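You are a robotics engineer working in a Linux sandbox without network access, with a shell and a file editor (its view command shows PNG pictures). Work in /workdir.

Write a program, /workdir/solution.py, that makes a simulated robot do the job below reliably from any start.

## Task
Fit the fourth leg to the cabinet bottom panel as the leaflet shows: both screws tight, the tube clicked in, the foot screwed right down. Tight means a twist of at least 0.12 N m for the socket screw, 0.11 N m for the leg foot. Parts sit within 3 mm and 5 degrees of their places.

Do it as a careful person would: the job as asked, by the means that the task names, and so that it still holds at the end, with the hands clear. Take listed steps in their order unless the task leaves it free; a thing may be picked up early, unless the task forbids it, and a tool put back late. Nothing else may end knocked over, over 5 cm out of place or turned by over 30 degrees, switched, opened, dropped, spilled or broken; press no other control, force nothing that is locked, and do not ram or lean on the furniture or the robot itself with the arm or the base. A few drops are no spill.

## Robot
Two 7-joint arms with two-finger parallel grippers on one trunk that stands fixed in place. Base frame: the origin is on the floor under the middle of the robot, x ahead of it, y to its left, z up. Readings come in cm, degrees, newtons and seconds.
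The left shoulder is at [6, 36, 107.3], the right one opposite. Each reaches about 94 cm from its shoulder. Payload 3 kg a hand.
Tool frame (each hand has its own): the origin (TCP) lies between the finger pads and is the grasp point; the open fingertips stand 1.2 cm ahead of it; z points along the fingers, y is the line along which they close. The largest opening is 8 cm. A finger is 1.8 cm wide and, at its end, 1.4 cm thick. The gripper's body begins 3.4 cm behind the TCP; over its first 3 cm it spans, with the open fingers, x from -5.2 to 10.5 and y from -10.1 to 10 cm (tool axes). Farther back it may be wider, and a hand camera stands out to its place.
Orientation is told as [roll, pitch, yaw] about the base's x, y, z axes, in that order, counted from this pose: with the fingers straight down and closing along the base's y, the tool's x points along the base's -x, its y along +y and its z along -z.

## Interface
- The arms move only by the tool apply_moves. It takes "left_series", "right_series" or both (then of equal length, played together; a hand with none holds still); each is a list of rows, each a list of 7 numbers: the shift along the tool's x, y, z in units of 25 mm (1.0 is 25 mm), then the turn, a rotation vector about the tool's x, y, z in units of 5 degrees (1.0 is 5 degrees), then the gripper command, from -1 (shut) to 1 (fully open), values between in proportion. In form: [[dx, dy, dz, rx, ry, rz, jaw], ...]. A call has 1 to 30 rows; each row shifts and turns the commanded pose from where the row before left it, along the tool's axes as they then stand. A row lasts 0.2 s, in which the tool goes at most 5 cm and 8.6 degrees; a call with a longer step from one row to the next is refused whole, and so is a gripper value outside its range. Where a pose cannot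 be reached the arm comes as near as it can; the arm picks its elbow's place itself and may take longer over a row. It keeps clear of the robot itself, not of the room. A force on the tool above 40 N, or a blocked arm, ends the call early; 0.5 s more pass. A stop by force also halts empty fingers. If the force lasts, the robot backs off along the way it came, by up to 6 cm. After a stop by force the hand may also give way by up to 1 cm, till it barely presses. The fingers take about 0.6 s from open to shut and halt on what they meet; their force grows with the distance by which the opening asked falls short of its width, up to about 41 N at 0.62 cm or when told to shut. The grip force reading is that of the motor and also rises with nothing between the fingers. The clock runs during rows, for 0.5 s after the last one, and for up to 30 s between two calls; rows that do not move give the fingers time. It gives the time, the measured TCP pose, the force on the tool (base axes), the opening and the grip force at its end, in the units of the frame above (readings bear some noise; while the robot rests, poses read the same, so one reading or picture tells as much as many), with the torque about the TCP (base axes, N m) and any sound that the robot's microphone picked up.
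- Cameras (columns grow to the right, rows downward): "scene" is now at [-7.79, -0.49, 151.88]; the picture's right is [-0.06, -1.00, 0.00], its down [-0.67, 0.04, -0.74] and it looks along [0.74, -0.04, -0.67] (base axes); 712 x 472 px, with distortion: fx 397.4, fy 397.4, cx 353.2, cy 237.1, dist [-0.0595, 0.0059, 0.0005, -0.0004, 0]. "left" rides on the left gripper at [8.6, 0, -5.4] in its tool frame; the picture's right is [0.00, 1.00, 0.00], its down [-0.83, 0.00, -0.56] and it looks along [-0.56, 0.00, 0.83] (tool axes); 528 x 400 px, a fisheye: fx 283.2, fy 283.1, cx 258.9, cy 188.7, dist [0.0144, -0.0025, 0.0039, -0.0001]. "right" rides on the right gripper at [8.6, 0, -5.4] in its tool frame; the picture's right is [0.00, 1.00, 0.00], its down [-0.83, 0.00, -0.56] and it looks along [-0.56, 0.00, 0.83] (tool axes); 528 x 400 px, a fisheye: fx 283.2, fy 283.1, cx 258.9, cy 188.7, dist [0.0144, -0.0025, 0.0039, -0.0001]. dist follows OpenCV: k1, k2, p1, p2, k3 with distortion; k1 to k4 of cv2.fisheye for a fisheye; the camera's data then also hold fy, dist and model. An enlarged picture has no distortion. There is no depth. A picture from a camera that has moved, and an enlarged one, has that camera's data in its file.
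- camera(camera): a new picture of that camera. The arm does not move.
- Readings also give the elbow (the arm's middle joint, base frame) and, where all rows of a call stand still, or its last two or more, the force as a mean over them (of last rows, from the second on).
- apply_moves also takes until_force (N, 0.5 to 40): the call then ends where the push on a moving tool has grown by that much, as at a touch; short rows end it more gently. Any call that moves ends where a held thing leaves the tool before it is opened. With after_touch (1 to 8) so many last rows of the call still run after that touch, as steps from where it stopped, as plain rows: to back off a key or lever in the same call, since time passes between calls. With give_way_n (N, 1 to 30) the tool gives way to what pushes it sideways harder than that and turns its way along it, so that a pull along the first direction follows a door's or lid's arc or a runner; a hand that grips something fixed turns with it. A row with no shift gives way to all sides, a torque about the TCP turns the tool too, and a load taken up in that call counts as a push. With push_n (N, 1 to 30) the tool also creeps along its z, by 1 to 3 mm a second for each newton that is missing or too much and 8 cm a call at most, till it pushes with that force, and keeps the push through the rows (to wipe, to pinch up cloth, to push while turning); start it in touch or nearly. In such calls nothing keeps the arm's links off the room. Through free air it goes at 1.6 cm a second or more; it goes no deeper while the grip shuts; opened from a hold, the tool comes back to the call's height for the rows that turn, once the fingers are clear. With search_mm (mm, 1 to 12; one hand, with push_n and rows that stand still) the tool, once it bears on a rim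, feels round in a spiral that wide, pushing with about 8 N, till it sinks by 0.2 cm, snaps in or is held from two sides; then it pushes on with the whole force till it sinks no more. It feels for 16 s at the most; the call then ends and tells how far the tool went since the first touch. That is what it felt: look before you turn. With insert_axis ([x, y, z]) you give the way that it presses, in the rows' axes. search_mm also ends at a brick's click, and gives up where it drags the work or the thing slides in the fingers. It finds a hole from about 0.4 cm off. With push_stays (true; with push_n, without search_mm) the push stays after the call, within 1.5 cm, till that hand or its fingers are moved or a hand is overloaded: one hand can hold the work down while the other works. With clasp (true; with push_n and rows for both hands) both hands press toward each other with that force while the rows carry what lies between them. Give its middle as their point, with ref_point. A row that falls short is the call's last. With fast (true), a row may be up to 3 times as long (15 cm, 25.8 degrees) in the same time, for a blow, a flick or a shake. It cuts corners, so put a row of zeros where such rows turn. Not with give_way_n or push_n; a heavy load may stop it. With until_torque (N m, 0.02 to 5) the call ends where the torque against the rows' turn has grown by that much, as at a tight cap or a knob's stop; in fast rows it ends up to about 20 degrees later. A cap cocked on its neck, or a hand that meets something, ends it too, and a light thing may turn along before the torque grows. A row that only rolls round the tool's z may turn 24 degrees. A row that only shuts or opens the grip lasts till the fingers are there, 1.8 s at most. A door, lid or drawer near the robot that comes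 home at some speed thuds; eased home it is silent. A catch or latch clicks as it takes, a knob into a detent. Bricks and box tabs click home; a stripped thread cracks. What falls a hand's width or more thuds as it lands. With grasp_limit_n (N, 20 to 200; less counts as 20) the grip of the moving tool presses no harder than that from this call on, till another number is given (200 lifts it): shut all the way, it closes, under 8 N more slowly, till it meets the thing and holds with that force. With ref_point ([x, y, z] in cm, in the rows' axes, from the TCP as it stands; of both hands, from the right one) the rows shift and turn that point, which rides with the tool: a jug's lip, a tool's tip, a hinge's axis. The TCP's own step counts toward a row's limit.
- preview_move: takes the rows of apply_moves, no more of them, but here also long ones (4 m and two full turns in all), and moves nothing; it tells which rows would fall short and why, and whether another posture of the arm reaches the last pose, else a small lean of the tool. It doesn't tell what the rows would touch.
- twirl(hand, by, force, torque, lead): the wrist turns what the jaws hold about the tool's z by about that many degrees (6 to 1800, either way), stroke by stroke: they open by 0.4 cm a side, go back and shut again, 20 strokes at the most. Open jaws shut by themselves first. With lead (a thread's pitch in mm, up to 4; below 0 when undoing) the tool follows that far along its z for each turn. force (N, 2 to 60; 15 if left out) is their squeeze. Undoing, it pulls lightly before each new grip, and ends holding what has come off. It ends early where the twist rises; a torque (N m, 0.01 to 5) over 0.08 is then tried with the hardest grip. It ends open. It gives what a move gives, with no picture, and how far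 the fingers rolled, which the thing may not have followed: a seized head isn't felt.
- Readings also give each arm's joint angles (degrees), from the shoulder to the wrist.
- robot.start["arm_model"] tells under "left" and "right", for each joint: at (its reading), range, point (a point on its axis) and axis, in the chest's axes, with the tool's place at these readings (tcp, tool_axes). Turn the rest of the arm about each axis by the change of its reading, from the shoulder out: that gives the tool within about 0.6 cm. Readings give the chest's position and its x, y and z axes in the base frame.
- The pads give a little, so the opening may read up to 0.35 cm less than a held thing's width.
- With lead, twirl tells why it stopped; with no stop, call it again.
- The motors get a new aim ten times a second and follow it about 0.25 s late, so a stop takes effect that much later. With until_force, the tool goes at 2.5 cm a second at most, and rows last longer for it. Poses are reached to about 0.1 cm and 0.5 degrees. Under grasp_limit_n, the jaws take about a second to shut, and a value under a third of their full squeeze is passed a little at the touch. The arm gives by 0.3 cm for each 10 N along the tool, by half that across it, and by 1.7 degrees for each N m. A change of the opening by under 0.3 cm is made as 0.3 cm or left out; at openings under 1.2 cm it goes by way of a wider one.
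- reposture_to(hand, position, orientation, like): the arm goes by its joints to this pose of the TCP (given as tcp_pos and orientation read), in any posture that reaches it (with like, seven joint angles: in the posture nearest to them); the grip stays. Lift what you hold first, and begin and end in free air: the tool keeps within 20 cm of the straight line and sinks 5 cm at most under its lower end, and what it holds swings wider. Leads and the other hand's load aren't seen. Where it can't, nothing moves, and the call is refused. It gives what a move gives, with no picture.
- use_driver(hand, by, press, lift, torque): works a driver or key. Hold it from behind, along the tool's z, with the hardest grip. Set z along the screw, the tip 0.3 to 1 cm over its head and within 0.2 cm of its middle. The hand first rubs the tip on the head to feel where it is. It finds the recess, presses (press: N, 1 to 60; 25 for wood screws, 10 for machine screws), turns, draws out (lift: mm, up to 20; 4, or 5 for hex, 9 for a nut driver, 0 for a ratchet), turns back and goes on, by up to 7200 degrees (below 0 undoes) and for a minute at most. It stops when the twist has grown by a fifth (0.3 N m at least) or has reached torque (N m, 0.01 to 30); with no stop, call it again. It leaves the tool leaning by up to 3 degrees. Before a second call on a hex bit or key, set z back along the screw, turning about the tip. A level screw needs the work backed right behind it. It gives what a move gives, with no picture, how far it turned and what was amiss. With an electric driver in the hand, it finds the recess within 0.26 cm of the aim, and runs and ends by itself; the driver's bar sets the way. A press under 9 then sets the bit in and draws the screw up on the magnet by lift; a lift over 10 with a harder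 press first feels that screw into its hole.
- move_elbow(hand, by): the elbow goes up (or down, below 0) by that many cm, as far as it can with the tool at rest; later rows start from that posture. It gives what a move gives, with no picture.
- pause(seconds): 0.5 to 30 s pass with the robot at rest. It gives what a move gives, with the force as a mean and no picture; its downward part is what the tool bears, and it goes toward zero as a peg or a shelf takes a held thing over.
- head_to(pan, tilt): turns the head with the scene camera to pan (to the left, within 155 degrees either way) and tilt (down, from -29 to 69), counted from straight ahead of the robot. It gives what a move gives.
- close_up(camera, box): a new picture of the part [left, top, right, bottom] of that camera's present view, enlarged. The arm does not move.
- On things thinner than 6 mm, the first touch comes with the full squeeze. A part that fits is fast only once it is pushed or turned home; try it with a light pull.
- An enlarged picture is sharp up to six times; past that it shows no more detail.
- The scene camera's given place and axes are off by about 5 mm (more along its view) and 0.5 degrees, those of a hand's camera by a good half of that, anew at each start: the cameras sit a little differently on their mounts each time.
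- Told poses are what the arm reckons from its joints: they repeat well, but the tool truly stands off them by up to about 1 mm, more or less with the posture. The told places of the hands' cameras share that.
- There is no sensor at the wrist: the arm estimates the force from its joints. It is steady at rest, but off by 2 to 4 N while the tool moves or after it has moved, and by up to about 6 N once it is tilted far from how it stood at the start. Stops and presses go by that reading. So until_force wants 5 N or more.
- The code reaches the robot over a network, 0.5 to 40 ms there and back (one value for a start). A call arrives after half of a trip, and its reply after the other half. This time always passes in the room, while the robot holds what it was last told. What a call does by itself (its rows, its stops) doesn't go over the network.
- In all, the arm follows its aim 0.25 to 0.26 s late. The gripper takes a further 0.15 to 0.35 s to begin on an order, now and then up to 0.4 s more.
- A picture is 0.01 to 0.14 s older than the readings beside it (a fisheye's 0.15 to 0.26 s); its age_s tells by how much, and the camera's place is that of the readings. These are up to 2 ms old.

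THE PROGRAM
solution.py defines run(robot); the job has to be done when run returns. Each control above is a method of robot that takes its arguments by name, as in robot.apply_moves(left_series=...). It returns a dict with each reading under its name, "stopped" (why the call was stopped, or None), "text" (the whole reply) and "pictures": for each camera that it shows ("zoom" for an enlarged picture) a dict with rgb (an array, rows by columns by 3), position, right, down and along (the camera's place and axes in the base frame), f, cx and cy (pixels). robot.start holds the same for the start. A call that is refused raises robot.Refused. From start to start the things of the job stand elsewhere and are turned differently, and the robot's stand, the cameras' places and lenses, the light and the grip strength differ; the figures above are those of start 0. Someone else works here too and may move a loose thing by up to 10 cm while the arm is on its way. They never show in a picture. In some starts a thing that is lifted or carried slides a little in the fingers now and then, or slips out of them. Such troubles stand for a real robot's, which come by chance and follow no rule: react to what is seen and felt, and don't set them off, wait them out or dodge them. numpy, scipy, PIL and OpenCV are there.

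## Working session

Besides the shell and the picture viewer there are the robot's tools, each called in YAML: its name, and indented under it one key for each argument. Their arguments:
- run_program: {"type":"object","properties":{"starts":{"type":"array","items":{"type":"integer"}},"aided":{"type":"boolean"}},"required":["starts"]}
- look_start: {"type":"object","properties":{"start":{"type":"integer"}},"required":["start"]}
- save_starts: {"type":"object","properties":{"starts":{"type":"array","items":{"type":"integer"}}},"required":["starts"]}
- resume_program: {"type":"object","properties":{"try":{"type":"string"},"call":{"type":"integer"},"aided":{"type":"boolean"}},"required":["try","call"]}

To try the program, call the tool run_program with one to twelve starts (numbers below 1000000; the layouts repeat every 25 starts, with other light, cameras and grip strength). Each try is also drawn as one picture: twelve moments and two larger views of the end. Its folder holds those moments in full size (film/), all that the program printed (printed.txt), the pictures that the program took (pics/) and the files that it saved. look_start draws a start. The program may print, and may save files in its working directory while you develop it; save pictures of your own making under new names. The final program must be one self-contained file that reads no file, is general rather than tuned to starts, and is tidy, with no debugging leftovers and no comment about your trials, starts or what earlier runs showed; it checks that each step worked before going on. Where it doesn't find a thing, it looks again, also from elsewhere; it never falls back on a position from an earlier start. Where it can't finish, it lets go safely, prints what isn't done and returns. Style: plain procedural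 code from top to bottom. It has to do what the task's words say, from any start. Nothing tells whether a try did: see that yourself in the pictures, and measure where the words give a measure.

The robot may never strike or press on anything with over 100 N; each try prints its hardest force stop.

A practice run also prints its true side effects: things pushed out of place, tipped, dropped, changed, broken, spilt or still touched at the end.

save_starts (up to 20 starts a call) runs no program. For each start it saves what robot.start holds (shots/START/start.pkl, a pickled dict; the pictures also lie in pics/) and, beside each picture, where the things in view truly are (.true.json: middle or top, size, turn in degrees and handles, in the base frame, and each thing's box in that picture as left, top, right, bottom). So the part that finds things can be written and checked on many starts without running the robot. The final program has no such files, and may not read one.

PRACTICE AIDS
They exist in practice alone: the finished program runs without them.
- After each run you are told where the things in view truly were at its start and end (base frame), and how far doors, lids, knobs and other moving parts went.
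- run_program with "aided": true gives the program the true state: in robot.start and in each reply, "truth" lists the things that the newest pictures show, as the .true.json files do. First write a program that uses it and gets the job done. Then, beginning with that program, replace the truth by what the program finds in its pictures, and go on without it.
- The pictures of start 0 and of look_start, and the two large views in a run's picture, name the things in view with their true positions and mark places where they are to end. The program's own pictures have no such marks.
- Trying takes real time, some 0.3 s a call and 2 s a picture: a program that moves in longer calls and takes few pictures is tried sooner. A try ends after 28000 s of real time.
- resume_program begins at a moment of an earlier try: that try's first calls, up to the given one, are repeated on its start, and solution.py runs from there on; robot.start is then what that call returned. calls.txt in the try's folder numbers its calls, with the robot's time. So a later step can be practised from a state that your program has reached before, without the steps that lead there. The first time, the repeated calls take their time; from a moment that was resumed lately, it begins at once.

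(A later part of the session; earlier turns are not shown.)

```bash
cd /workdir && cat src/c_motion.py src/d_looking.py
```

```text
# ---------------------------------------------------------------- moving

class Trouble(Exception):
    """A step did not go as it should."""


DOWN = turn(Y, 180)                           # the tool with its fingers straight down
SIDE = {'left': 1, 'right': -1}
OTHER = {'left': 'right', 'right': 'left'}
SHOULDER = {hand: np.array([6, 36 * side, 107.3]) for hand, side in SIDE.items()}
REACH = 71.0                                  # from the shoulder to the wrist, with the elbow still bent
HAND_BODY = [slab('any', 4.2, 20.4, -7, -3.4), slab('any', 6.4, 20.4, -11, -7), rod('any', 8.8, -24, -11),
             slab('any', 2.3, 3.6, -8, -4.5, x=-4.15), slab('any', 7.6, 3.2, -8.2, -4.9, x=7.4)]
READINGS = {}                                 # the robot and its latest readings
OPENING = {'left': 8.0, 'right': 8.0}         # the openings last asked for


def command(name, **arguments):
    robot = READINGS['robot']
    try:
        reply = getattr(robot, name)(**arguments)
    except robot.Refused as refusal:
        raise Trouble(f'{name} was refused: {refusal}')
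    READINGS.update(reply)
    return reply


def tool(hand):
    pose = shift(*READINGS[f'{hand}_tcp_pos'])
    pose[:3, :3] = Rotation.from_euler('xyz', READINGS[f'{hand}_orientation'], degrees=True).as_matrix()
    return pose @ DOWN


def width(hand):
    return READINGS[f'{hand}_grip_width']


def pointing(position, yaw=0.0, lean=0.0, roll=0.0):
    """A tool pose. With a lean above zero the camera's side goes down; a roll lowers one finger."""
    return shift(*position) @ turn(Z, yaw) @ turn(X, roll) @ turn(Y, -lean) @ DOWN


def fingers(opening):
    return [slab('any', length, thick, bottom, top, y=side * (opening + thick) / 2) for side in (-1, 1)
            for length, thick, bottom, top in ((1.3, 1.45, 0.8, 1.25), (1.8, 1.45, -0.7, 0.8), (2.0, 2.0, -2, -0.7),
                                               (2.2, 2.6, -3.4, -2))]


@functools.lru_cache(None)
def hand_skin(opening):
    return skin(fingers(opening) + HAND_BODY)


@functools.lru_cache(None)
def thing_skin(name):
    return skin(SHAPES[name], 1.2)


def room(points, ignore=()):
    """The least distance from the points to the things on the table."""
    least = min(3.0, BACK_EDGE - points[:, 0].max())
    for name, pose in PLACES.items():
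        if name not in ignore:
            corners = outline(SHAPES[name], pose)
            near = np.all((points > corners.min(0) - least) & (points < corners.max(0) + least), axis=1)
            if near.any():
                least = min(least, gaps(points[near], SHAPES[name], pose).min())
    return least


def clearance(hand, pose, opening, load=None, ignore=()):
    """The room that a hand and its load have at the pose. The table counts as a little farther off."""
    points = hand_skin(round(opening, 1))
    if load:
        points = np.vstack([points, apply(load[1], thing_skin(load[0]))])
    points = apply(pose, points)
    height = points[:, 2].min() - TABLE
    return min(room(points, ignore), 8 * height)


def stretch(hand, pose):
    """The distance from the shoulder to the wrist."""
    arm = pose[..., :3, 3] - 20.7 * pose[..., :3, 2] - SHOULDER[hand]
    along = np.sum(arm * pose[..., :3, 2], axis=-1)
    return np.hypot(along, np.sqrt(np.sum(arm * arm, axis=-1) - along ** 2) - 8.8)


def posture(hand, pose, wrist=-45.0):
    """The pose as position, twist and lean, and about the angle that the last joint has in it.

    Of the twists that give this pose, the one is taken that brings the last joint nearest to wrist.
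    """
    tilt = swing(-Z, pose[:3, 2])
    twist = heading(-(inv(tilt) @ pose)[:3, 0])
    azimuth = heading(apply(pose, [0, 0, -20.7]) - SHOULDER[hand])
    sideways = turn_vector(tilt) @ turn(Z, azimuth)[:3, 0]
    joint = SIDE[hand] * (twist - azimuth + 0.9 * sideways)
    turns = round((wrist - joint) / 360)
    lean = apply(turn(Z, -twist), turn_vector(tilt))
    return np.r_[pose[:3, 3], twist + 360 * turns * SIDE[hand], lean[:2]], joint + 360 * turns


def present_posture(hand):
    return posture(hand, tool(hand), READINGS[f'{hand}_joint angles'][6])[0]


def posture_pose(values):
    return shift(*values[:3]) @ turn(Z, values[3]) @ turn([*values[4:], 0]) @ DOWN


def effort(hand, pose):
    """A cost for poses near the arm's limits, infinite for those beyond them."""
    length = stretch(hand, pose)
    if length > REACH or angle_between(pose[:3, 2], -Z) > 63:
        return np.inf
    off = abs(posture(hand, pose)[1] + 45)
    return np.inf if off > 146 else max(off - 115, 0) / 15 + 0.5 * max(length - REACH + 2.5, 0) ** 2


def strain(hand, poses, opening, load=None, ignore=()):
    """A cost for poses that are hard to reach or have little room, infinite for impossible ones."""
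    cost = max(effort(hand, pose) for pose in poses)
    least = 3.0
    for pose in poses:
        if cost == np.inf or least < 0.25:
            break
        least = min(least, clearance(hand, pose, opening, load, ignore))
    return np.inf if least < 0.25 else cost + 8 * max(1.6 - least, 0) ** 2


def best_first(options, penalty):
    """Go through (cost, option) pairs in the order of cost plus penalty, which is reckoned only as needed."""
    heap = [(cost, number, False, option) for number, (cost, option) in enumerate(options) if cost < np.inf]
    heapq.heapify(heap)
    while heap:
        cost, number, rated, option = heapq.heappop(heap)
        if rated:
            yield cost, option
        elif (extra := penalty(option)) < np.inf:
            heapq.heappush(heap, (cost + extra, number, True, option))


def detour(hand, pose):
    """A small cost for the way from the hand's present pose."""
    if stretch(hand, pose) > REACH:
        return np.inf
    way = posture(hand, pose)[0] - present_posture(hand)
    return min(norm(way[:3]), 10) / 10 + norm(way[3:]) / 90


def rows_along(hand, poses):
    steps = [inv(start) @ end for start, end in zip([tool(hand)] + poses, poses)]
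    return [[*map(float, step[:3, 3] / 2.5), *map(float, turn_vector(step) / 5), OPENING[hand] / 4 - 1]
            for step in steps]


def follow(hand, rows, **options):
    """Play the rows. Gives the last reply; a stop that was not asked for is trouble."""
    for first in range(0, len(rows), 30):
        reply = command('apply_moves', **{f'{hand}_series': rows[first:first + 30]}, **options)
        stop = reply['stopped'] or ''
        if 'left the tool' in stop and hand in HELD:
            raise Trouble(f'the {HELD.pop(hand)[0]} slipped out of the {hand} hand')
        if stop and not options:
            raise Trouble(stop)
        if stop:
            break
    return reply


def move(hand, goal, step=3.0, **options):
    """Go straight to the goal. Gives True if the move was ended by a touch."""
    start = tool(hand)
    way, rotation = goal[:3, 3] - start[:3, 3], turn_vector(goal @ inv(start))
    count = int(max(norm(way) / step, norm(rotation) / 8)) + 1
    poses = [shift(*way * share) @ about(start[:3, 3], turn(rotation, share)) @ start
             for share in np.linspace(0, 1, count + 1)[1:]]
    return bool(follow(hand, rows_along(hand, poses), **options)['stopped'])


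def settle(hand, goal):
    """Go to the goal, and correct what the arm's readings show to be left."""
    for _ in range(3):
        move(hand, goal)
        if distance(tool(hand), goal) < 0.1 and turn_between(tool(hand), goal) < 0.6:
            return
    if distance(tool(hand), goal) > 0.3:
        raise Trouble(f'the {hand} hand does not reach its aim')


def set_opening(hand, opening, **options):
    OPENING[hand] = opening
    return follow(hand, [[0, 0, 0, 0, 0, 0, opening / 4 - 1]], **options)


def route(hand, goal, lift):
    """Poses on a way to the goal that rises by lift over the higher end and stays within reach."""
    start, end = present_posture(hand), posture(hand, goal)[0]
    corners = [start, end]
    if lift is not None:
        top = max(start[2], end[2]) + lift
        corners[1:1] = [np.r_[corner[:2], top, corner[3:]] for corner in (start, end)]
    limit = max(REACH, stretch(hand, tool(hand)))
    poses = []
    for first, last in zip(corners, corners[1:]):
        way = last - first
        count = int(np.ceil(max(norm(way[:3]) / 4.2, norm(way[3:]) / 8)))
        for values in np.linspace(first, last, count + 1)[1:]:
            pose = posture_pose(values)
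            inward = unit((SHOULDER[hand] - values[:3]) * [1, 1, 0])
            poses.append(shift(*inward * 1.1 * max(stretch(hand, pose) - limit, 0)) @ pose)
    return poses or [goal]


def within_reach(hand, poses):
    every = len(poses) // 28 + 1
    chosen = poses[every - 1:-2:every] + poses[-2:]
    reply = command('preview_move', **{f'{hand}_series': rows_along(hand, chosen)})
    return f'{hand} hand would fall short' not in reply


def travel(hand, goal, then=()):
    """Go to the goal over or past everything, if the arm can go on from there to the further poses.

    Gives False, without having moved, if there is no such way.
    """
    opening, load = max(OPENING[hand], width(hand)), HELD.get(hand)
    other = OTHER[hand]
    blocking = [(fingers(width(other)) + HAND_BODY, tool(other))]
    if other in HELD:
        blocking.append((SHAPES[HELD[other][0]], tool(other) @ HELD[other][1]))

    def free(pose):
        points = apply(pose, hand_skin(round(opening, 1)))
        return min([clearance(hand, pose, opening, load)]
                   + [gaps(points, *thing).min() for thing in blocking if distance(pose, tool(other)) < 45])

    def clear(pose, margin):
        aside = [least - 0.3 + 0.15 * norm((pose - end)[:2, 3]) for end, least in ends]
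        return free(pose) > min(margin, *aside)

    ends = [(pose, free(pose)) for pose in (tool(hand), goal)]
    previews = 0
    for margin, lift in itertools.product((2.0, 0.7), (None, 0, 3, 6, 10, 14, 19, 25)):
        poses = route(hand, goal, lift)
        if previews < 2 and all(clear(pose, margin) for pose in poses):
            previews += 1
            if within_reach(hand, poses + list(then)):
                follow(hand, rows_along(hand, poses))
                if distance(tool(hand), goal) > 1 or turn_between(tool(hand), goal) > 3:
                    move(hand, goal)
                return True
    return False


def go(hand, goal):
    if not travel(hand, goal):
        raise Trouble(f'the {hand} hand finds no way')


def park(hand):
    """Take the hand to the side, with its elbow up, out of the other arm's way and out of the head camera's view."""
    spot = np.array([40, 55 * SIDE[hand], 104])
    if norm(tool(hand)[:3, 3] - spot) > 3:
        _, _, _, twist, *lean = present_posture(hand)
        twist = np.clip(twist * SIDE[hand], -110, 90) * SIDE[hand]
        go(hand, posture_pose([*spot, twist, *(lean if hand in HELD else (0, 0))]))
        joints = READINGS[f'{hand}_joint angles']
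        if max(abs(joints[2]), abs(joints[4])) > 50 and hand not in HELD:
            command('reposture_to', hand=hand, position=READINGS[f'{hand}_tcp_pos'], orientation=READINGS[f'{hand}_orientation'],
                    like=[30 * SIDE[hand], -15, 0, 140, 0, 25, joints[6]])


# ---------------------------------------------------------------- looking

LENSES = {}                                   # a full picture of each camera
MOUNTS = {}                                   # the told pose of each hand camera in its tool frame
FAULTS = {'scene': LEVEL, 'left': LEVEL, 'right': LEVEL}  # each camera's true pose, seen from its told one


def around(points, margin):
    """The corners of boxes about the points."""
    corners = np.array(list(itertools.product((-1, 1), repeat=3))) * margin
    return (np.atleast_2d(points)[:, None] + corners).reshape(-1, 3)


def look(camera, points):
    """An enlarged picture that shows the points, with the hand's own fingers and load marked as hidden."""
    lens = LENSES[camera]
    if camera == 'scene':
        local = apply(inv(camera_pose(lens) @ FAULTS[camera]), points)
        flat = local[:, :2] / local[:, 2:]
    else:
        command('pause', seconds=0.5)
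        local = apply(inv(tool(camera) @ MOUNTS[camera]), points)
        side = norm(local[:, :2], axis=1, keepdims=True) + 1e-6
        flat = local[:, :2] / side * np.arctan2(side, local[:, 2:])
    pixels = flat * lens['f'] + [lens['cx'], lens['cy']]
    size = np.array(lens['rgb'].shape[1::-1])
    low = np.clip(pixels.min(0), 0, size - 60)
    high = np.clip(pixels.max(0), low + 60, size)
    view = make_view(command('close_up', camera=camera, box=[int(edge) for edge in (*low, *high)])['pictures']['zoom'])
    if camera != 'scene':
        view['pose'][:3, 3] = (tool(camera) @ MOUNTS[camera])[:3, 3]
    view['pose'] = view['pose'] @ FAULTS[camera]
    if camera != 'scene':
        margin = int(0.12 * pixels_per_cm(view, tool(camera)[:3, 3]))
        view['fingers'] = view['hidden'] = silhouette(view, fingers(width(camera)), tool(camera) @ shift(z=-0.3), margin)
        if camera in HELD:
            name, in_hand = HELD[camera]
            view['hidden'] = view['fingers'] | silhouette(view, SHAPES[name], tool(camera) @ in_hand, margin)
    return view


def loose(names):
    """Those of the things that should be lying somewhere on the table."""
    return [name for name in names if name not in DONE and all(name != load[0] for load in HELD.values())]


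def survey():
    """Find everything with the head camera. What still is where it was known to be keeps its pose."""
    for hand in SIDE:
        park(hand)
    left, right = EDGES.get('left', 66), EDGES.get('right', -60)
    corners = [(53, min(left, 75), TABLE), (53, max(right, -65), TABLE), (95, 0, TABLE + 24)]
    view = look('scene', np.array(corners))
    evidence = table_evidence(view)
    for name in [name for name in THINGS if name in PLACES]:
        pose, share = refine_standing(view, evidence, name, PLACES[name])
        if share > 0.45 and np.abs(outline(SHAPES[name], pose) - outline(SHAPES[name], PLACES[name])).max() < 2:
            explain(view, evidence, name, pose)
        else:
            del PLACES[name]
    for names in SEARCH_ORDER:
        for name, pose in seek(view, evidence, [name for name in loose(names) if name not in PLACES]).items():
            PLACES[name] = pose
            explain(view, evidence, name, pose)


def notice(view, sought=None):
    """Correct the poses of the things that a hand camera's picture shows. Gives the names of those seen."""
    evidence = table_evidence(view)
    seen = []
    for name in [name for name in THINGS if name in PLACES]:
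        known = PLACES[name]
        points = apply(known, np.vstack([part['inner'] for part in SHAPES[name] if part['colour'] != 'any']))
        shown = in_picture(view, points).mean()
        judged = shown > 0.45 and (name == sought or name not in ('panel', 'driver'))
        if judged:
            fits = [refine_standing(view, evidence, name, known)]
            if len(STANCES[name]) > 1 and shown > 0.9:
                other = search(view, evidence, name, possible_rests(name, middle(SHAPES[name], known), 6))
                if other[1] > 0.4:
                    fits.append(other)
            scores = [agreement(view, evidence, SHAPES[name], pose)[0] for pose, _ in fits]
            pose, share = fits[-1] if scores[-1] > 1.03 * scores[0] else fits[0]
            if share > (0.45 if name == 'tube' else 0.6):
                PLACES[name] = pose @ turn(Y, 180) if name == 'tube' and pose[:3, 2] @ known[:3, 2] < 0 else pose
                seen.append(name)
        if shown > 0 and (name in seen or not judged):
            explain(view, evidence, name, PLACES[name])
    return seen, evidence


def sight(hand, name):
    """Look at the thing from where the hand is. It is trouble if it is gone or has been moved."""
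    before = middle(SHAPES[name], PLACES[name])
    view = look(hand, around(outline(SHAPES[name], PLACES[name]), [5, 5, 0]))
    seen, evidence = notice(view, name)
    if name not in seen:
        del PLACES[name]
        raise Trouble(f'the {name} is not where it was')
    if norm(middle(SHAPES[name], PLACES[name]) - before) > 4.5:
        raise Trouble(f'the {name} has been moved')
    return view, evidence


def view_poses(point, spot, yaws=range(0, 360, 15), leans=(0, -15, 15, -30, 30)):
    """Tool poses, with costs, that have the point at the given spot of the tool frame."""
    return [(abs(lean) / 8, pointing(point, yaw, lean) @ shift(*-np.array(spot, float))) for yaw in yaws for lean in leans]


def go_to_any(hand, options, ignore=()):
    """Go to the best of the poses. Gives that pose."""
    opening, load = max(OPENING[hand], width(hand)), HELD.get(hand)
    options = [(cost + detour(hand, pose), pose) for cost, pose in options]
    ranked = best_first(options, lambda pose: strain(hand, [pose], opening, load, ignore))
    for _, pose in itertools.islice(ranked, 8):
        if travel(hand, pose):
            return pose
    raise Trouble(f'the {hand} hand finds no place to go to')


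def ensure_known(name):
    """Find a thing whose place is not known: with the head camera, then from above with the hands' cameras."""
    if name not in PLACES:
        survey()
    for hand, y in (('right', -8), ('right', -32), ('left', 14), ('left', 42)):
        if name not in PLACES and hand not in HELD:
            park(OTHER[hand])
            spot = np.array([78, y, TABLE])
            go_to_any(hand, view_poses(spot, (-6, 0, 28), yaws=(0,), leans=(0, 15)))
            view = look(hand, around(spot, [22, 20, 0]))
            PLACES.update(seek(view, notice(view)[1], [name]))
    if name not in PLACES:
        raise Trouble(f'the {name} is not to be found')


def sight_holes():
    """Measure the seat's holes from where the left hand is. Gives the picture and the holes' pixels."""
    view = look('left', around(seat()[:3, 3], [6.5, 6.5, 0]))
    found = find_holes(view, seat())
    if not found:
        del PLACES['panel']
        raise Trouble('the holes for the socket are not where they were')
    PLACES['panel'] = found[0] @ inv(SEAT)
    return view, found[1]


def align_head_camera():
    """Measure the seat, and shift all that the head camera has found by the error that it made there."""
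    park('right')
    rough = seat()[:3, 3]
    go_to_any('left', view_poses(rough, (0, 0, 19)))
    sight_holes()
    error = shift(*seat()[:3, 3] - rough)
    PLACES.update({name: error @ pose for name, pose in PLACES.items() if name != 'panel'})
    EDGES.update(near=EDGES['near'] + error[0, 3], left=EDGES['left'] + error[1, 3], right=EDGES['right'] + error[1, 3])
    FAULTS['scene'] = inv(camera_pose(LENSES['scene'])) @ error @ camera_pose(LENSES['scene']) @ FAULTS['scene']


def calibrate_hand_camera():
    """Find how the left camera truly sits, from four views of the seat's holes."""
    park('right')
    point = seat()[:3, 3]

    def stations(yaw):
        return [pointing(point, yaw + half_turn) @ shift(*-np.array(spot))
                for half_turn, spot in ((0, (2, 4, 17)), (0, (0, 0, 5)), (-180, (0, 0, 5)), (-180, (2, 4, 17)))]

    options = [(0, stations(yaw)) for yaw in range(0, 360, 10)]
    options = [(detour('left', poses[0]), poses) for _, poses in options]
    _, poses = next(best_first(options, lambda poses: strain('left', poses, 8)), (0, []))
    shots = []
    for pose in poses:
        go('left', pose)
        shots.append(sight_holes())
    if not shots:
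        raise Trouble('the seat cannot be seen from all sides')

    def residuals(values):
        fault = shift(*values[:3]) @ turn(values[3:6])
        holes = apply(shift(*values[6:9]) @ seat() @ turn(Z, values[9]), PEG_HOLES + SCREW_HOLES)
        misses = [back_project(dict(view, pose=view['pose'] @ fault), pixels, holes[0, 2]) - holes for view, pixels in shots]
        return np.r_[np.ravel(misses) / 0.015, values[:3] / 0.3, values[3:6] / 0.4, values[8] / 0.04]

    fit = least_squares(residuals, np.zeros(10))
    if np.abs(fit.fun[:-7]).max() * 0.015 > 0.15:
        raise Trouble('the panel moved while it was measured')
    FAULTS['left'] = FAULTS['left'] @ shift(*fit.x[:3]) @ turn(fit.x[3:6])
    PLACES['panel'] = shift(*fit.x[6:9]) @ seat() @ turn(Z, fit.x[9]) @ inv(SEAT)


def sight_seat(yaws=range(0, 360, 15)):
    """Look past the left hand's load at the seat, and measure the holes or the socket there."""
    load = HELD.get('left')
    depth = max(11, outline(SHAPES[load[0]], load[1])[:, 2].max() + (TUBE_TOP + 3 if 'tube' in DONE else 6)) if load else 11
    go_to_any('left', view_poses(seat()[:3, 3], (5, 0, depth), yaws, (0, 15)))
    if 'socket' not in DONE:
        return sight_holes()[0]
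    view = look('left', around(outline(SHAPES['socket'], seat()), [1.2, 1.2, 0]))
    pose, share = fit_socket(view, seat())
    if share < 0.5:
        del PLACES['panel']
        raise Trouble('the socket is not where it was')
    PLACES['panel'] = pose @ inv(SEAT)
    return view


def fit_socket(view, expected):
    if 'tube' in DONE:
        view = dict(view, hidden=view['hidden'] | silhouette(view, leg()[2:3], expected, 12))
    return fit_outline(view, SHAPES['socket'], slid(expected), (0.5, 0.5, 5), (1.2, 0.5, 0.2, 0.1))


def show_load(margin):
    """Hold the left hand's load over the white panel. Gives a picture of its end."""
    name, in_hand = HELD['left']
    points = outline(SHAPES[name], in_hand)
    tip = np.array([0, 0, points[:, 2].max()])
    sight_line = tip - MOUNTS['left'][:3, 3]
    options = [(cost + height / 6 + norm(spot) / 8, pose)
               for spot in ((0, 0), (2, -4), (-2, -4), (3, 0), (-3, 0), (2, 4), (-2, 4)) for height in (2, 5, 9)
               for cost, pose in view_poses(apply(PLACES['panel'], (*spot, PANEL_TOP)),
                                            tip + sight_line * height / sight_line[2], range(0, 360, 30), (0, 15))]
    go_to_any('left', options)
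    view = look('left', around(apply(tool('left'), points[points[:, 2] > tip[2] - 4.5]), margin))
    view['hidden'] = view['fingers'] | silhouette(view, SHAPES['panel'][2:], PLACES['panel'], 8)
    return view


def measure_load():
    """See how the left hand's load sits in the fingers."""
    name, in_hand = HELD['left']
    view = show_load(2.0 if name == 'driver' else 0.9)
    here = tool('left')

    def posed(values):
        return here @ shift(*values[:3]) @ about(0.6 * Z, turn([*values[3:5], 0])) @ in_hand @ turn(Z, values[5])

    if name == 'driver':
        tip, contrast = find_tip(view, here @ in_hand)
        pivot = apply(here, -6 * Z)
        pose = about(pivot, swing(apply(here, in_hand[:3, 3]) - pivot, tip - pivot)) @ here @ in_hand
        shown = contrast > 0.025
    else:
        spreads = (0.05, 0.06, 0.1, 8, 5, 5) if name == 'screw' else (0.12, 0.06, 0.2, 1, 3, 5)
        pose, share = fit_outline(view, SHAPES[name], posed, spreads, (0.8, 0.4, 0.2, 0.1))
        shown = share > 0.35
        if name == 'screw':
            # Its hole sets a leaning screw straight, so the hand need only make up for half of the lean.
            pose = about(pose[:3, 3], turn(turn_vector(swing(pose[:3, 2], -here[:3, 2])), 0.5)) @ pose
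    if not shown:
        raise Trouble(f'the {name} does not show in the fingers as it should')
    HELD['left'] = name, inv(here) @ pose


def sight_tool_block():
    """Look down on the tool block with the right camera. The driver stands in its middle."""
    park('left')
    go_to_any('right', view_poses(apply(PLACES['tool block'], 7 * Z), (-14, 0, 22), (0, 15, -15), (0, 15)))
    sight('right', 'tool block')
    block = PLACES['tool block']
    PLACES['driver'] = shift(*block[:3, 3]) @ turn(Z, wrap(heading(block[:3, 0]), 90)) @ STANCES['driver'][0]


def check_driver(hand, name):
    """Seen from the side, the driver's distance is unsure, so this only checks that it is still there."""
    known = PLACES[name]
    sight(hand, name)
    if distance(PLACES[name], known) > 2:
        raise Trouble('the driver has been moved')
    PLACES[name] = known


def screws_in_block(view, evidence):
    """The poses of the screws that stand in their block. They may lean in their holes."""
    block = PLACES['screw block']
    evidence = {'steel': np.where(silhouette(view, SHAPES['screw block'][1:], block), evidence['steel'], -0.3)}
    shown = [rod('steel', 0.57, 0.8, 1.6)] + SHAPES['screw'][2:]
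    fits = [refine(view, evidence, shown, lambda values: shift(*values[:2]) @ block @ shift(*stand)
                   @ about(0.3 * Z, turn([*values[2:], 0])), (0.06, 0.06, 12, 12), stiffness=0.01) for stand in SCREW_STANDS]
    return [pose for pose, share in fits if share > 0.3]


def sight_screw(hand, name):
    """Look at the screw block, and measure the screw that is nearest to the one aimed at.

    A leaning screw is noted as upright over its tip, with y along its lean: fingers that close that way set it straight.
    """
    screws = screws_in_block(*sight(hand, 'screw block'))
    if not screws:
        raise Trouble('there is no screw in the block')
    pose = min(screws, key=lambda pose: distance(pose, PLACES[name]))
    height, across = (0.2, pose[:3, 2]) if angle_between(pose[:3, 2], Z) > 6.5 else (1.8, tool(hand)[:3, 1])
    PLACES[name] = shift(*apply(pose, height * Z) - height * Z) @ turn(Z, heading(across) - 90)


def end_views(hand):
    """Tool poses, with costs, from which the camera has a free view of an end of the tube."""
    ends = [end for end in (PLACES['tube'], PLACES['tube'] @ turn(Y, 180)) if end[2, 2] > -0.5]
    for end, azimuth, elevation, yaw in itertools.product(ends, (0, -25, 25), (40, 55, 68), range(0, 360, 30)):
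        point = apply(end, [0, 0, TUBE_LENGTH / 2])
        bearing = heading(end[:3, 2] if end[2, 2] < 0.5 else SHOULDER[hand] - point) + azimuth
        way = (turn(Z, bearing) @ turn(Y, -elevation))[:3, 0]
        upright = pointing(point, yaw)
        aim = swing((upright @ MOUNTS[hand] @ turn(X, 10))[:3, 2], -way) @ upright
        aim[:3, 3] += point + 15 * way - (aim @ MOUNTS[hand])[:3, 3]
        if room(point + np.outer(range(2, 15), way), ['tube']) > 1.8:
            yield abs(azimuth) / 20 + elevation / 8 + angle_between(aim[:3, 2], -Z) / 20, aim


def face_tube():
    """Look at one end of the tube, and turn its known pose so that z points to the countersunk end."""
    for _ in range(3):
        axis = PLACES['tube'][:3, 2]
        hand = 'right' if PLACES['tube'][1, 3] < 10 else 'left'
        park(OTHER[hand])
        go_to_any(hand, list(end_views(hand)))
        sight(hand, 'tube')
        if abs(PLACES['tube'][:3, 2] @ axis) > 0.9:
            break
    else:
        raise Trouble('the tube does not lie as it seemed')
    eye = (tool(hand) @ MOUNTS[hand])[:3, 3]
    pose = max((PLACES['tube'], PLACES['tube'] @ turn(Y, 180)), key=lambda pose: pose[:3, 2] @ (eye - pose[:3, 3]))
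    end = pose @ shift(z=TUBE_LENGTH / 2)
    view = look(hand, around(end[:3, 3], 1.9))
    countersunk = fit_tube_end(view, end, COUNTERSUNK_END) > fit_tube_end(view, end, CHAMFERED_END) - 0.06
    PLACES['tube'] = pose if countersunk else pose @ turn(Y, 180)
```

```bash
cd /workdir && cat src/e_handling.py
```

```text
# ---------------------------------------------------------------- handling

ALL_ROUND = range(0, 360, 15)
LEANS = (0, 15, -15, 30, -30, 45, -45)
# Heights and rolls of the tool with which a block can be lifted, and those with which it can only be slid.
FIRM, SHALLOW = [(2.3, 0), (2.3, 7), (2.7, 0), (2.7, 7)], [(3.2, 0), (3.2, 7), (2.3, 14), (2.7, 14), (3.0, 10)]
# For each thing: the opening to come with, and the width that the fingers then find.
GRIPS = {'panel': (7.4, 5.05), 'driver': (8.0, 4.2), 'screw block': (6.2, 4.95), 'parts block': (7.4, 5.95),
         'screwdriver': (5.6, 3.0), 'socket': (6.8, 4.1), 'screw': (3.2, 0.95), 'tube': (5.2, 3.3), 'foot': (7.4, 5.05)}
# Each thing that fits the left hand from above is gripped at this height in its own frame.
GRIP_HEIGHT = {'socket': 2.0, 'screw': SCREW_LENGTH + 0.4, 'tube': TUBE_LENGTH / 2 - 1.7, 'foot': FOOT_HEIGHT - 0.2}


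def grasps(hands, position, leans=(0,), yaws=ALL_ROUND, rolls=(0,), back=0.0):
    """Ways to grip a thing, as cost, hand and tool pose in the thing's frame. The first lean is the best."""
    return [(abs(abs(lean) - abs(leans[0])) / 8 + abs(roll) / 2, hand, pointing(position, yaw, lean, roll) @ shift(z=-back))
            for hand in hands for yaw in yaws for lean in leans for roll in rolls]


def from_above(name, leans=(0,)):
    return grasps(['left'], (0, 0, GRIP_HEIGHT[name]), leans)


def side_grasps(hands, z, leans):
    """Ways to grip a rod across its axis, at that height in its own frame."""
    leans = [side * lean for lean in leans for side in (-1, 1)]
    return [(cost + 3 * back, hand, grasp) for back in (0.2, 0.5, 0.8)
            for cost, hand, grasp in grasps(hands, (0, 0, z), leans, np.arange(0, 360, 7.5), back=back)]


def block_grasps(ways):
    """Ways to grip a block across its width, for each height and roll of the tool."""
    return [(cost + abs(x) / 2 + 3 * (z - 2.3), hand, grasp) for x in (0, -3.6, 3.6) for z, roll in ways
            for cost, hand, grasp in grasps(SIDE, (x, 0, z), LEANS, (0, 180), {roll, -roll})]


def carrying_grasps(name):
    """Ways to grip a thing in order to stand it somewhere else."""
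    if name.endswith('block'):
        return block_grasps(FIRM)
    if name == 'tube' and abs(PLACES[name][2, 2]) < 0.5:
        return [option for z in (0, -2.3, 2.3) for option in side_grasps(SIDE, z, (90, 75, 105, 60, 120, 45, 135))]
    if name == 'screwdriver':
        return side_grasps(SIDE, 0, (90, 75, 105, 60, 120))
    return grasps(SIDE, (0, 0, GRIP_HEIGHT[name]), LEANS + ((60, -60) if name == 'foot' else ()))


def holds(hand, name):
    return hand in HELD and HELD[hand][0] == name


def standoff(name):
    """How far before a grasp the hand stops to look."""
    return 6.0 if name == 'driver' else 10.0


def parting_opening(name):
    return min(GRIPS[name][0], 2 * GRIPS[name][1])


def grip_strain(hand, name, pose, opening, way):
    """The strain of coming to grip the thing, or of leaving it, with the tool at the pose."""
    poses = [pose @ shift(z=-back) for back in (0, 3, way)]
    return 6 * abs(pose[2, 1]) + strain(hand, poses, opening, ignore=[name, 'screw block' if name == 'screw' else name])


def ranked_goals(hand, name, grasp, goals):
    """The goals, which are (cost, pose of the thing), as far as the hand can take the thing there."""
    reached = stretch(hand, np.array([goal for _, goal in goals]).reshape(-1, 4, 4) @ grasp) <= REACH
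    return best_first(itertools.compress(goals, reached),
                      lambda goal: grip_strain(hand, name, goal @ grasp, parting_opening(name), 0.6 * standoff(name)))


def ranked_grasps(name, pose, options, goals=None):
    """The grasps that are possible with the thing at the pose and, if there are goals, at one of these."""
    def penalty(option):
        hand, grasp = option
        cost = grip_strain(hand, name, pose @ grasp, GRIPS[name][0], standoff(name))
        if goals is not None and cost < np.inf:
            cost += next(ranked_goals(hand, name, grasp, goals), [np.inf])[0]
        return cost

    options = [option for option in options if option[1] not in HELD and (pose @ option[2])[2, 2] < -0.45]
    return best_first([(cost + detour(hand, pose @ grasp @ shift(z=-standoff(name))), (hand, grasp))
                       for cost, hand, grasp in options], penalty)


def grip(hand, name, pose, back):
    """Feel the way to the pose and shut the fingers there. If the thing is not there, go back again."""
    settle(hand, pose @ shift(z=-back))
    move(hand, pose, step=0.5, until_force=10)
    if distance(tool(hand), pose) < 0.5:
        set_opening(hand, 0, grasp_limit_n=20 if name == 'screw' else 200)
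        if abs(width(hand) - GRIPS[name][1]) < 0.45:
            return
        set_opening(hand, GRIPS[name][0])
    move(hand, pose @ shift(z=-back - 2))
    raise Trouble(f'the {hand} hand did not get hold of the {name}')


def take(name, options, goals=None, find=sight, rise=4.0):
    """Look at the thing from close by, grip it and lift it. Gives the hand, or None if no grasp is possible."""
    looked_from = None
    for _ in range(5):
        for _, (hand, grasp) in itertools.islice(ranked_grasps(name, PLACES[name], options, goals), 6):
            pose = PLACES[name] @ grasp
            before = pose @ shift(z=-standoff(name))
            near = looked_from == hand and distance(tool(hand), before) < 4 and turn_between(tool(hand), before) < 35
            park(OTHER[hand])
            OPENING[hand] = GRIPS[name][0]
            if travel(hand, before, then=[pose]):
                break
        else:
            return None
        if near:
            known = PLACES.pop(name)
            grip(hand, name, pose, 3)
            HELD[hand] = name, inv(grasp)
            if name not in GRIP_HEIGHT:
                HOMES.setdefault(name, known)
            if rise:
                move(hand, shift(z=rise) @ tool(hand), step=1.5)
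            return hand
        find(hand, name)
        looked_from = hand
    raise Trouble(f'the {name} does not keep its place')


def release(hand, back=6.0):
    name, _ = HELD.pop(hand)
    set_opening(hand, parting_opening(name))
    move(hand, tool(hand) @ shift(z=-back), step=2)


def go_over(hand, goals, height):
    """Carry the load to that height over the best of the goals. Gives the goal, and the tool's pose for it."""
    name, in_hand = HELD[hand]
    park(OTHER[hand])
    goals = [(cost + detour(hand, goal @ inv(in_hand)), goal) for cost, goal in goals]
    for _, goal in itertools.islice(ranked_goals(hand, name, inv(in_hand), goals), 6):
        pose = goal @ inv(in_hand)
        if travel(hand, shift(z=height) @ pose, then=[pose]):
            return goal, pose
    raise Trouble(f'the {hand} hand cannot take the {name} to its place')


def set_down(hand, goals):
    name, _ = HELD[hand]
    goal, pose = go_over(hand, goals, 2.0)
    move(hand, shift(z=-1.0) @ pose, step=0.4, until_force=6)
    if tool(hand)[2, 3] > pose[2, 3] + 1.0:
        move(hand, shift(z=4) @ pose)
        raise Trouble(f'something is in the way of the {name}')
    release(hand)
    PLACES[name] = goal


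def free_spots(name, turns, extra_cost, stance=None):
    """Poses on the table, with costs, where the thing has room: its present stance or another, shifted and turned."""
    if stance is None:
        stance = shift(*-PLACES[name][:2, 3], -TABLE) @ PLACES[name]
    goals = []
    for spot in grid((EDGES['near'] + 2.6, 84), (EDGES['right'] + 3, EDGES['left'] - 3), 2.0):
        for angle in turns:
            goal = shift(*spot, TABLE) @ turn(Z, angle) @ stance
            points = apply(goal, thing_skin(name))
            if on_table(points, 1.0).all() and (extra := extra_cost(goal)) < np.inf:
                space = room(points, [name])
                if space > 0.8:
                    goals.append((extra + abs(angle) / 60 + 3 * max(2.5 - space, 0), goal))
    return goals


def spots_for_left(name, grip_points):
    """Free spots where the left hand can come down on all these points of the upright thing."""
    here = PLACES.get(name, LEVEL)
    stance = STANCES[name][-1 if name == 'tube' else 0]
    tilt = here[:3, 2] * [1, 1, 0]
    upright = swing(here[:3, 2], Z) @ here if norm(tilt) > 0.5 else here
    stance = turn(Z, heading(upright[:3, 0])) @ stance

    def extra_cost(goal):
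        if goal[1, 3] > max(here[1, 3], 0) + 24:
            return np.inf
        reached = max(stretch('left', pointing(point)) for point in apply(goal, grip_points)) < REACH - 1.7
        return distance(goal, here) / 20 if reached else np.inf

    def hand_room(point):
        poses = [(0, pointing(point, yaw)) for yaw in range(-180, 60, 45)]
        return next(best_first(poses, lambda pose: strain('left', [pose], GRIPS[name][0], ignore=[name])), [np.inf])[0]

    spots = free_spots(name, (0, -40, 40, -80, 80), extra_cost, stance)
    return [(cost + max(map(hand_room, apply(goal, grip_points))), goal) for cost, goal in spots]


def lift(name, goals):
    """Pick the thing up, with whichever hand can take it to one of the goals. Gives that hand, or None."""
    return next((hand for hand in SIDE if holds(hand, name)), None) or take(name, carrying_grasps(name), goals)


def clear_away(name):
    """Stand a thing on the right, where it has room all round."""
    def extra_cost(goal):
        if stretch('right', pointing(goal[:3, 3])) > REACH - 5 or middle(SHAPES[name], goal)[1] > -20:
            return np.inf
        near = room(apply(goal, around(middle(SHAPES[name]), np.ptp(outline(SHAPES[name]), axis=0) / 2 + 2)), [name])
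        return 3 * (3 - near) + (-goal[0, 2] if name == 'tube' else distance(goal, PLACES[name]) / 20)

    goals = free_spots(name, range(-180, 180, 45) if name == 'tube' else (0, -45, 45), extra_cost)
    hand = lift(name, goals)
    if hand:
        set_down(hand, goals)
    return bool(hand)


def spots_near(name, pose):
    """Poses, with costs, that are the given one or nearly, and in which the thing has room."""
    spots = [(2 * norm(way) + abs(angle) / 5, shift(*way) @ about(middle(SHAPES[name], pose), turn(Z, angle)) @ pose)
             for way in grid((-3, 3.1), (-3, 3.1), 1.0) if norm(way) < 3.2 for angle in (0, -14, 14)]
    return [(cost, spot) for cost, spot in spots
            if on_table(points := apply(spot, thing_skin(name)), 0).all() and room(points, [name]) > 0.4]


def drag(name, options, goal, find=sight):
    """Slide the thing to the goal without lifting it. Gives False if no grasp is possible."""
    hand = take(name, options, [(0, goal)], find, rise=0)
    if hand:
        try:
            move(hand, goal @ inv(HELD[hand][1]), step=0.8)
        finally:
            if hand in HELD:
                dragged = tool(hand) @ HELD[hand][1]
                PLACES[name] = shift(*dragged[:2, 3], TABLE) @ turn(Z, heading(dragged[:3, 0]))
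                release(hand)
    return bool(hand)


def ease_out(name, goals):
    """Slide a block a little, to where there is room for a firm grip."""
    def penalty(spot):
        return next(ranked_grasps(name, spot, carrying_grasps(name), goals), [np.inf])[0]

    spots = [(cost / 4, spot) for cost, spot in spots_near(name, PLACES[name]) if distance(spot, PLACES[name]) > 2.5]
    return any(drag(name, block_grasps(FIRM + SHALLOW), spot) for _, spot in itertools.islice(best_first(spots, penalty), 4))


def carry(name, spots):
    """Stand the thing at the best of the goals that spots() gives. What hems it in is cleared away first."""
    goals = spots()
    hand = lift(name, goals)
    if not hand and name.endswith('block') and ease_out(name, goals):
        hand = lift(name, goals)
    for other in ('foot', 'tube', 'parts block'):
        if not hand and other != name and other in PLACES and other not in HOMES and 'socket' in DONE:
            hemmed = gaps(apply(PLACES[name], thing_skin(name)), SHAPES[other], PLACES[other]).min() < 4
            if (hemmed or other == 'parts block') and clear_away(other):
                goals = spots()
                hand = lift(name, goals)
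    if not hand:
        raise Trouble(f'no hand can move the {name}')
    set_down(hand, goals)


def fetch(name, options, goals=None):
    """Get the thing into the left hand. If that hand cannot take it where it is, it is brought nearer first."""
    if not holds('right', name):
        ensure_known(name)
        if take(name, options, goals):
            return
    carry(name, lambda: spots_for_left(name, [(0, 0, GRIP_HEIGHT[name])]))
    if not take(name, options, goals):
        raise Trouble(f'the left hand cannot take the {name}')


def hand_over(giver, giving, taking, opening):
    """Pass the load to the other hand in the air, with the two tools at these poses."""
    taker, (name, in_hand) = OTHER[giver], HELD[giver]
    if taker in HELD:
        raise Trouble(f'the {taker} hand is not free to take the {name}')
    if distance(tool(giver), giving) > 1:
        park(taker)
        go(giver, giving)
    settle(giver, giving)
    OPENING[taker] = opening
    go(taker, taking @ shift(z=-7))
    grip(taker, name, taking, 4.5)
    HELD[taker] = name, inv(taking) @ giving @ in_hand
    release(giver, 7)
    park(giver)


def feel_for_hole(hand, force, radius_mm):
    """Press straight down and feel round in a spiral till the load sinks in."""
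    pose = tool(hand)
    follow(hand, rows_along(hand, [pose] * 2), push_n=force, search_mm=radius_mm, insert_axis=list(-pose[2, :3]))


def lower_into(goals, height, force, slack, feel=False):
    """Lower the left hand's load from that height onto its goal, till it bears within slack of it.

    Where it lands on a rim, it is tried a little to the side, first in the way that the camera judges worst.
    """
    goal, pose = go_over('left', goals, height + 1.5)
    for x, y in ((0, 0), (1, 0), (-1, 0), (0, 1), (0, -1), (2, 0), (-2, 0)):
        aim = shift(*(0.09 * (x * pose[:3, 0] + y * pose[:3, 1]))[:2]) @ pose
        settle('left', shift(z=height) @ aim)
        move('left', shift(z=-0.5) @ aim, step=0.15, until_force=force)
        if feel and tool('left')[2, 3] > pose[2, 3] + slack:
            feel_for_hole('left', force, 3)
        if tool('left')[2, 3] < pose[2, 3] + slack:
            return goal
        move('left', shift(z=pose[2, 3] + height - tool('left')[2, 3]) @ tool('left'))
    raise Trouble(f'the {HELD["left"][0]} does not go in')


def any_turn(pose):
    return [(0, pose @ turn(Z, yaw)) for yaw in range(0, 360, 10)]
```

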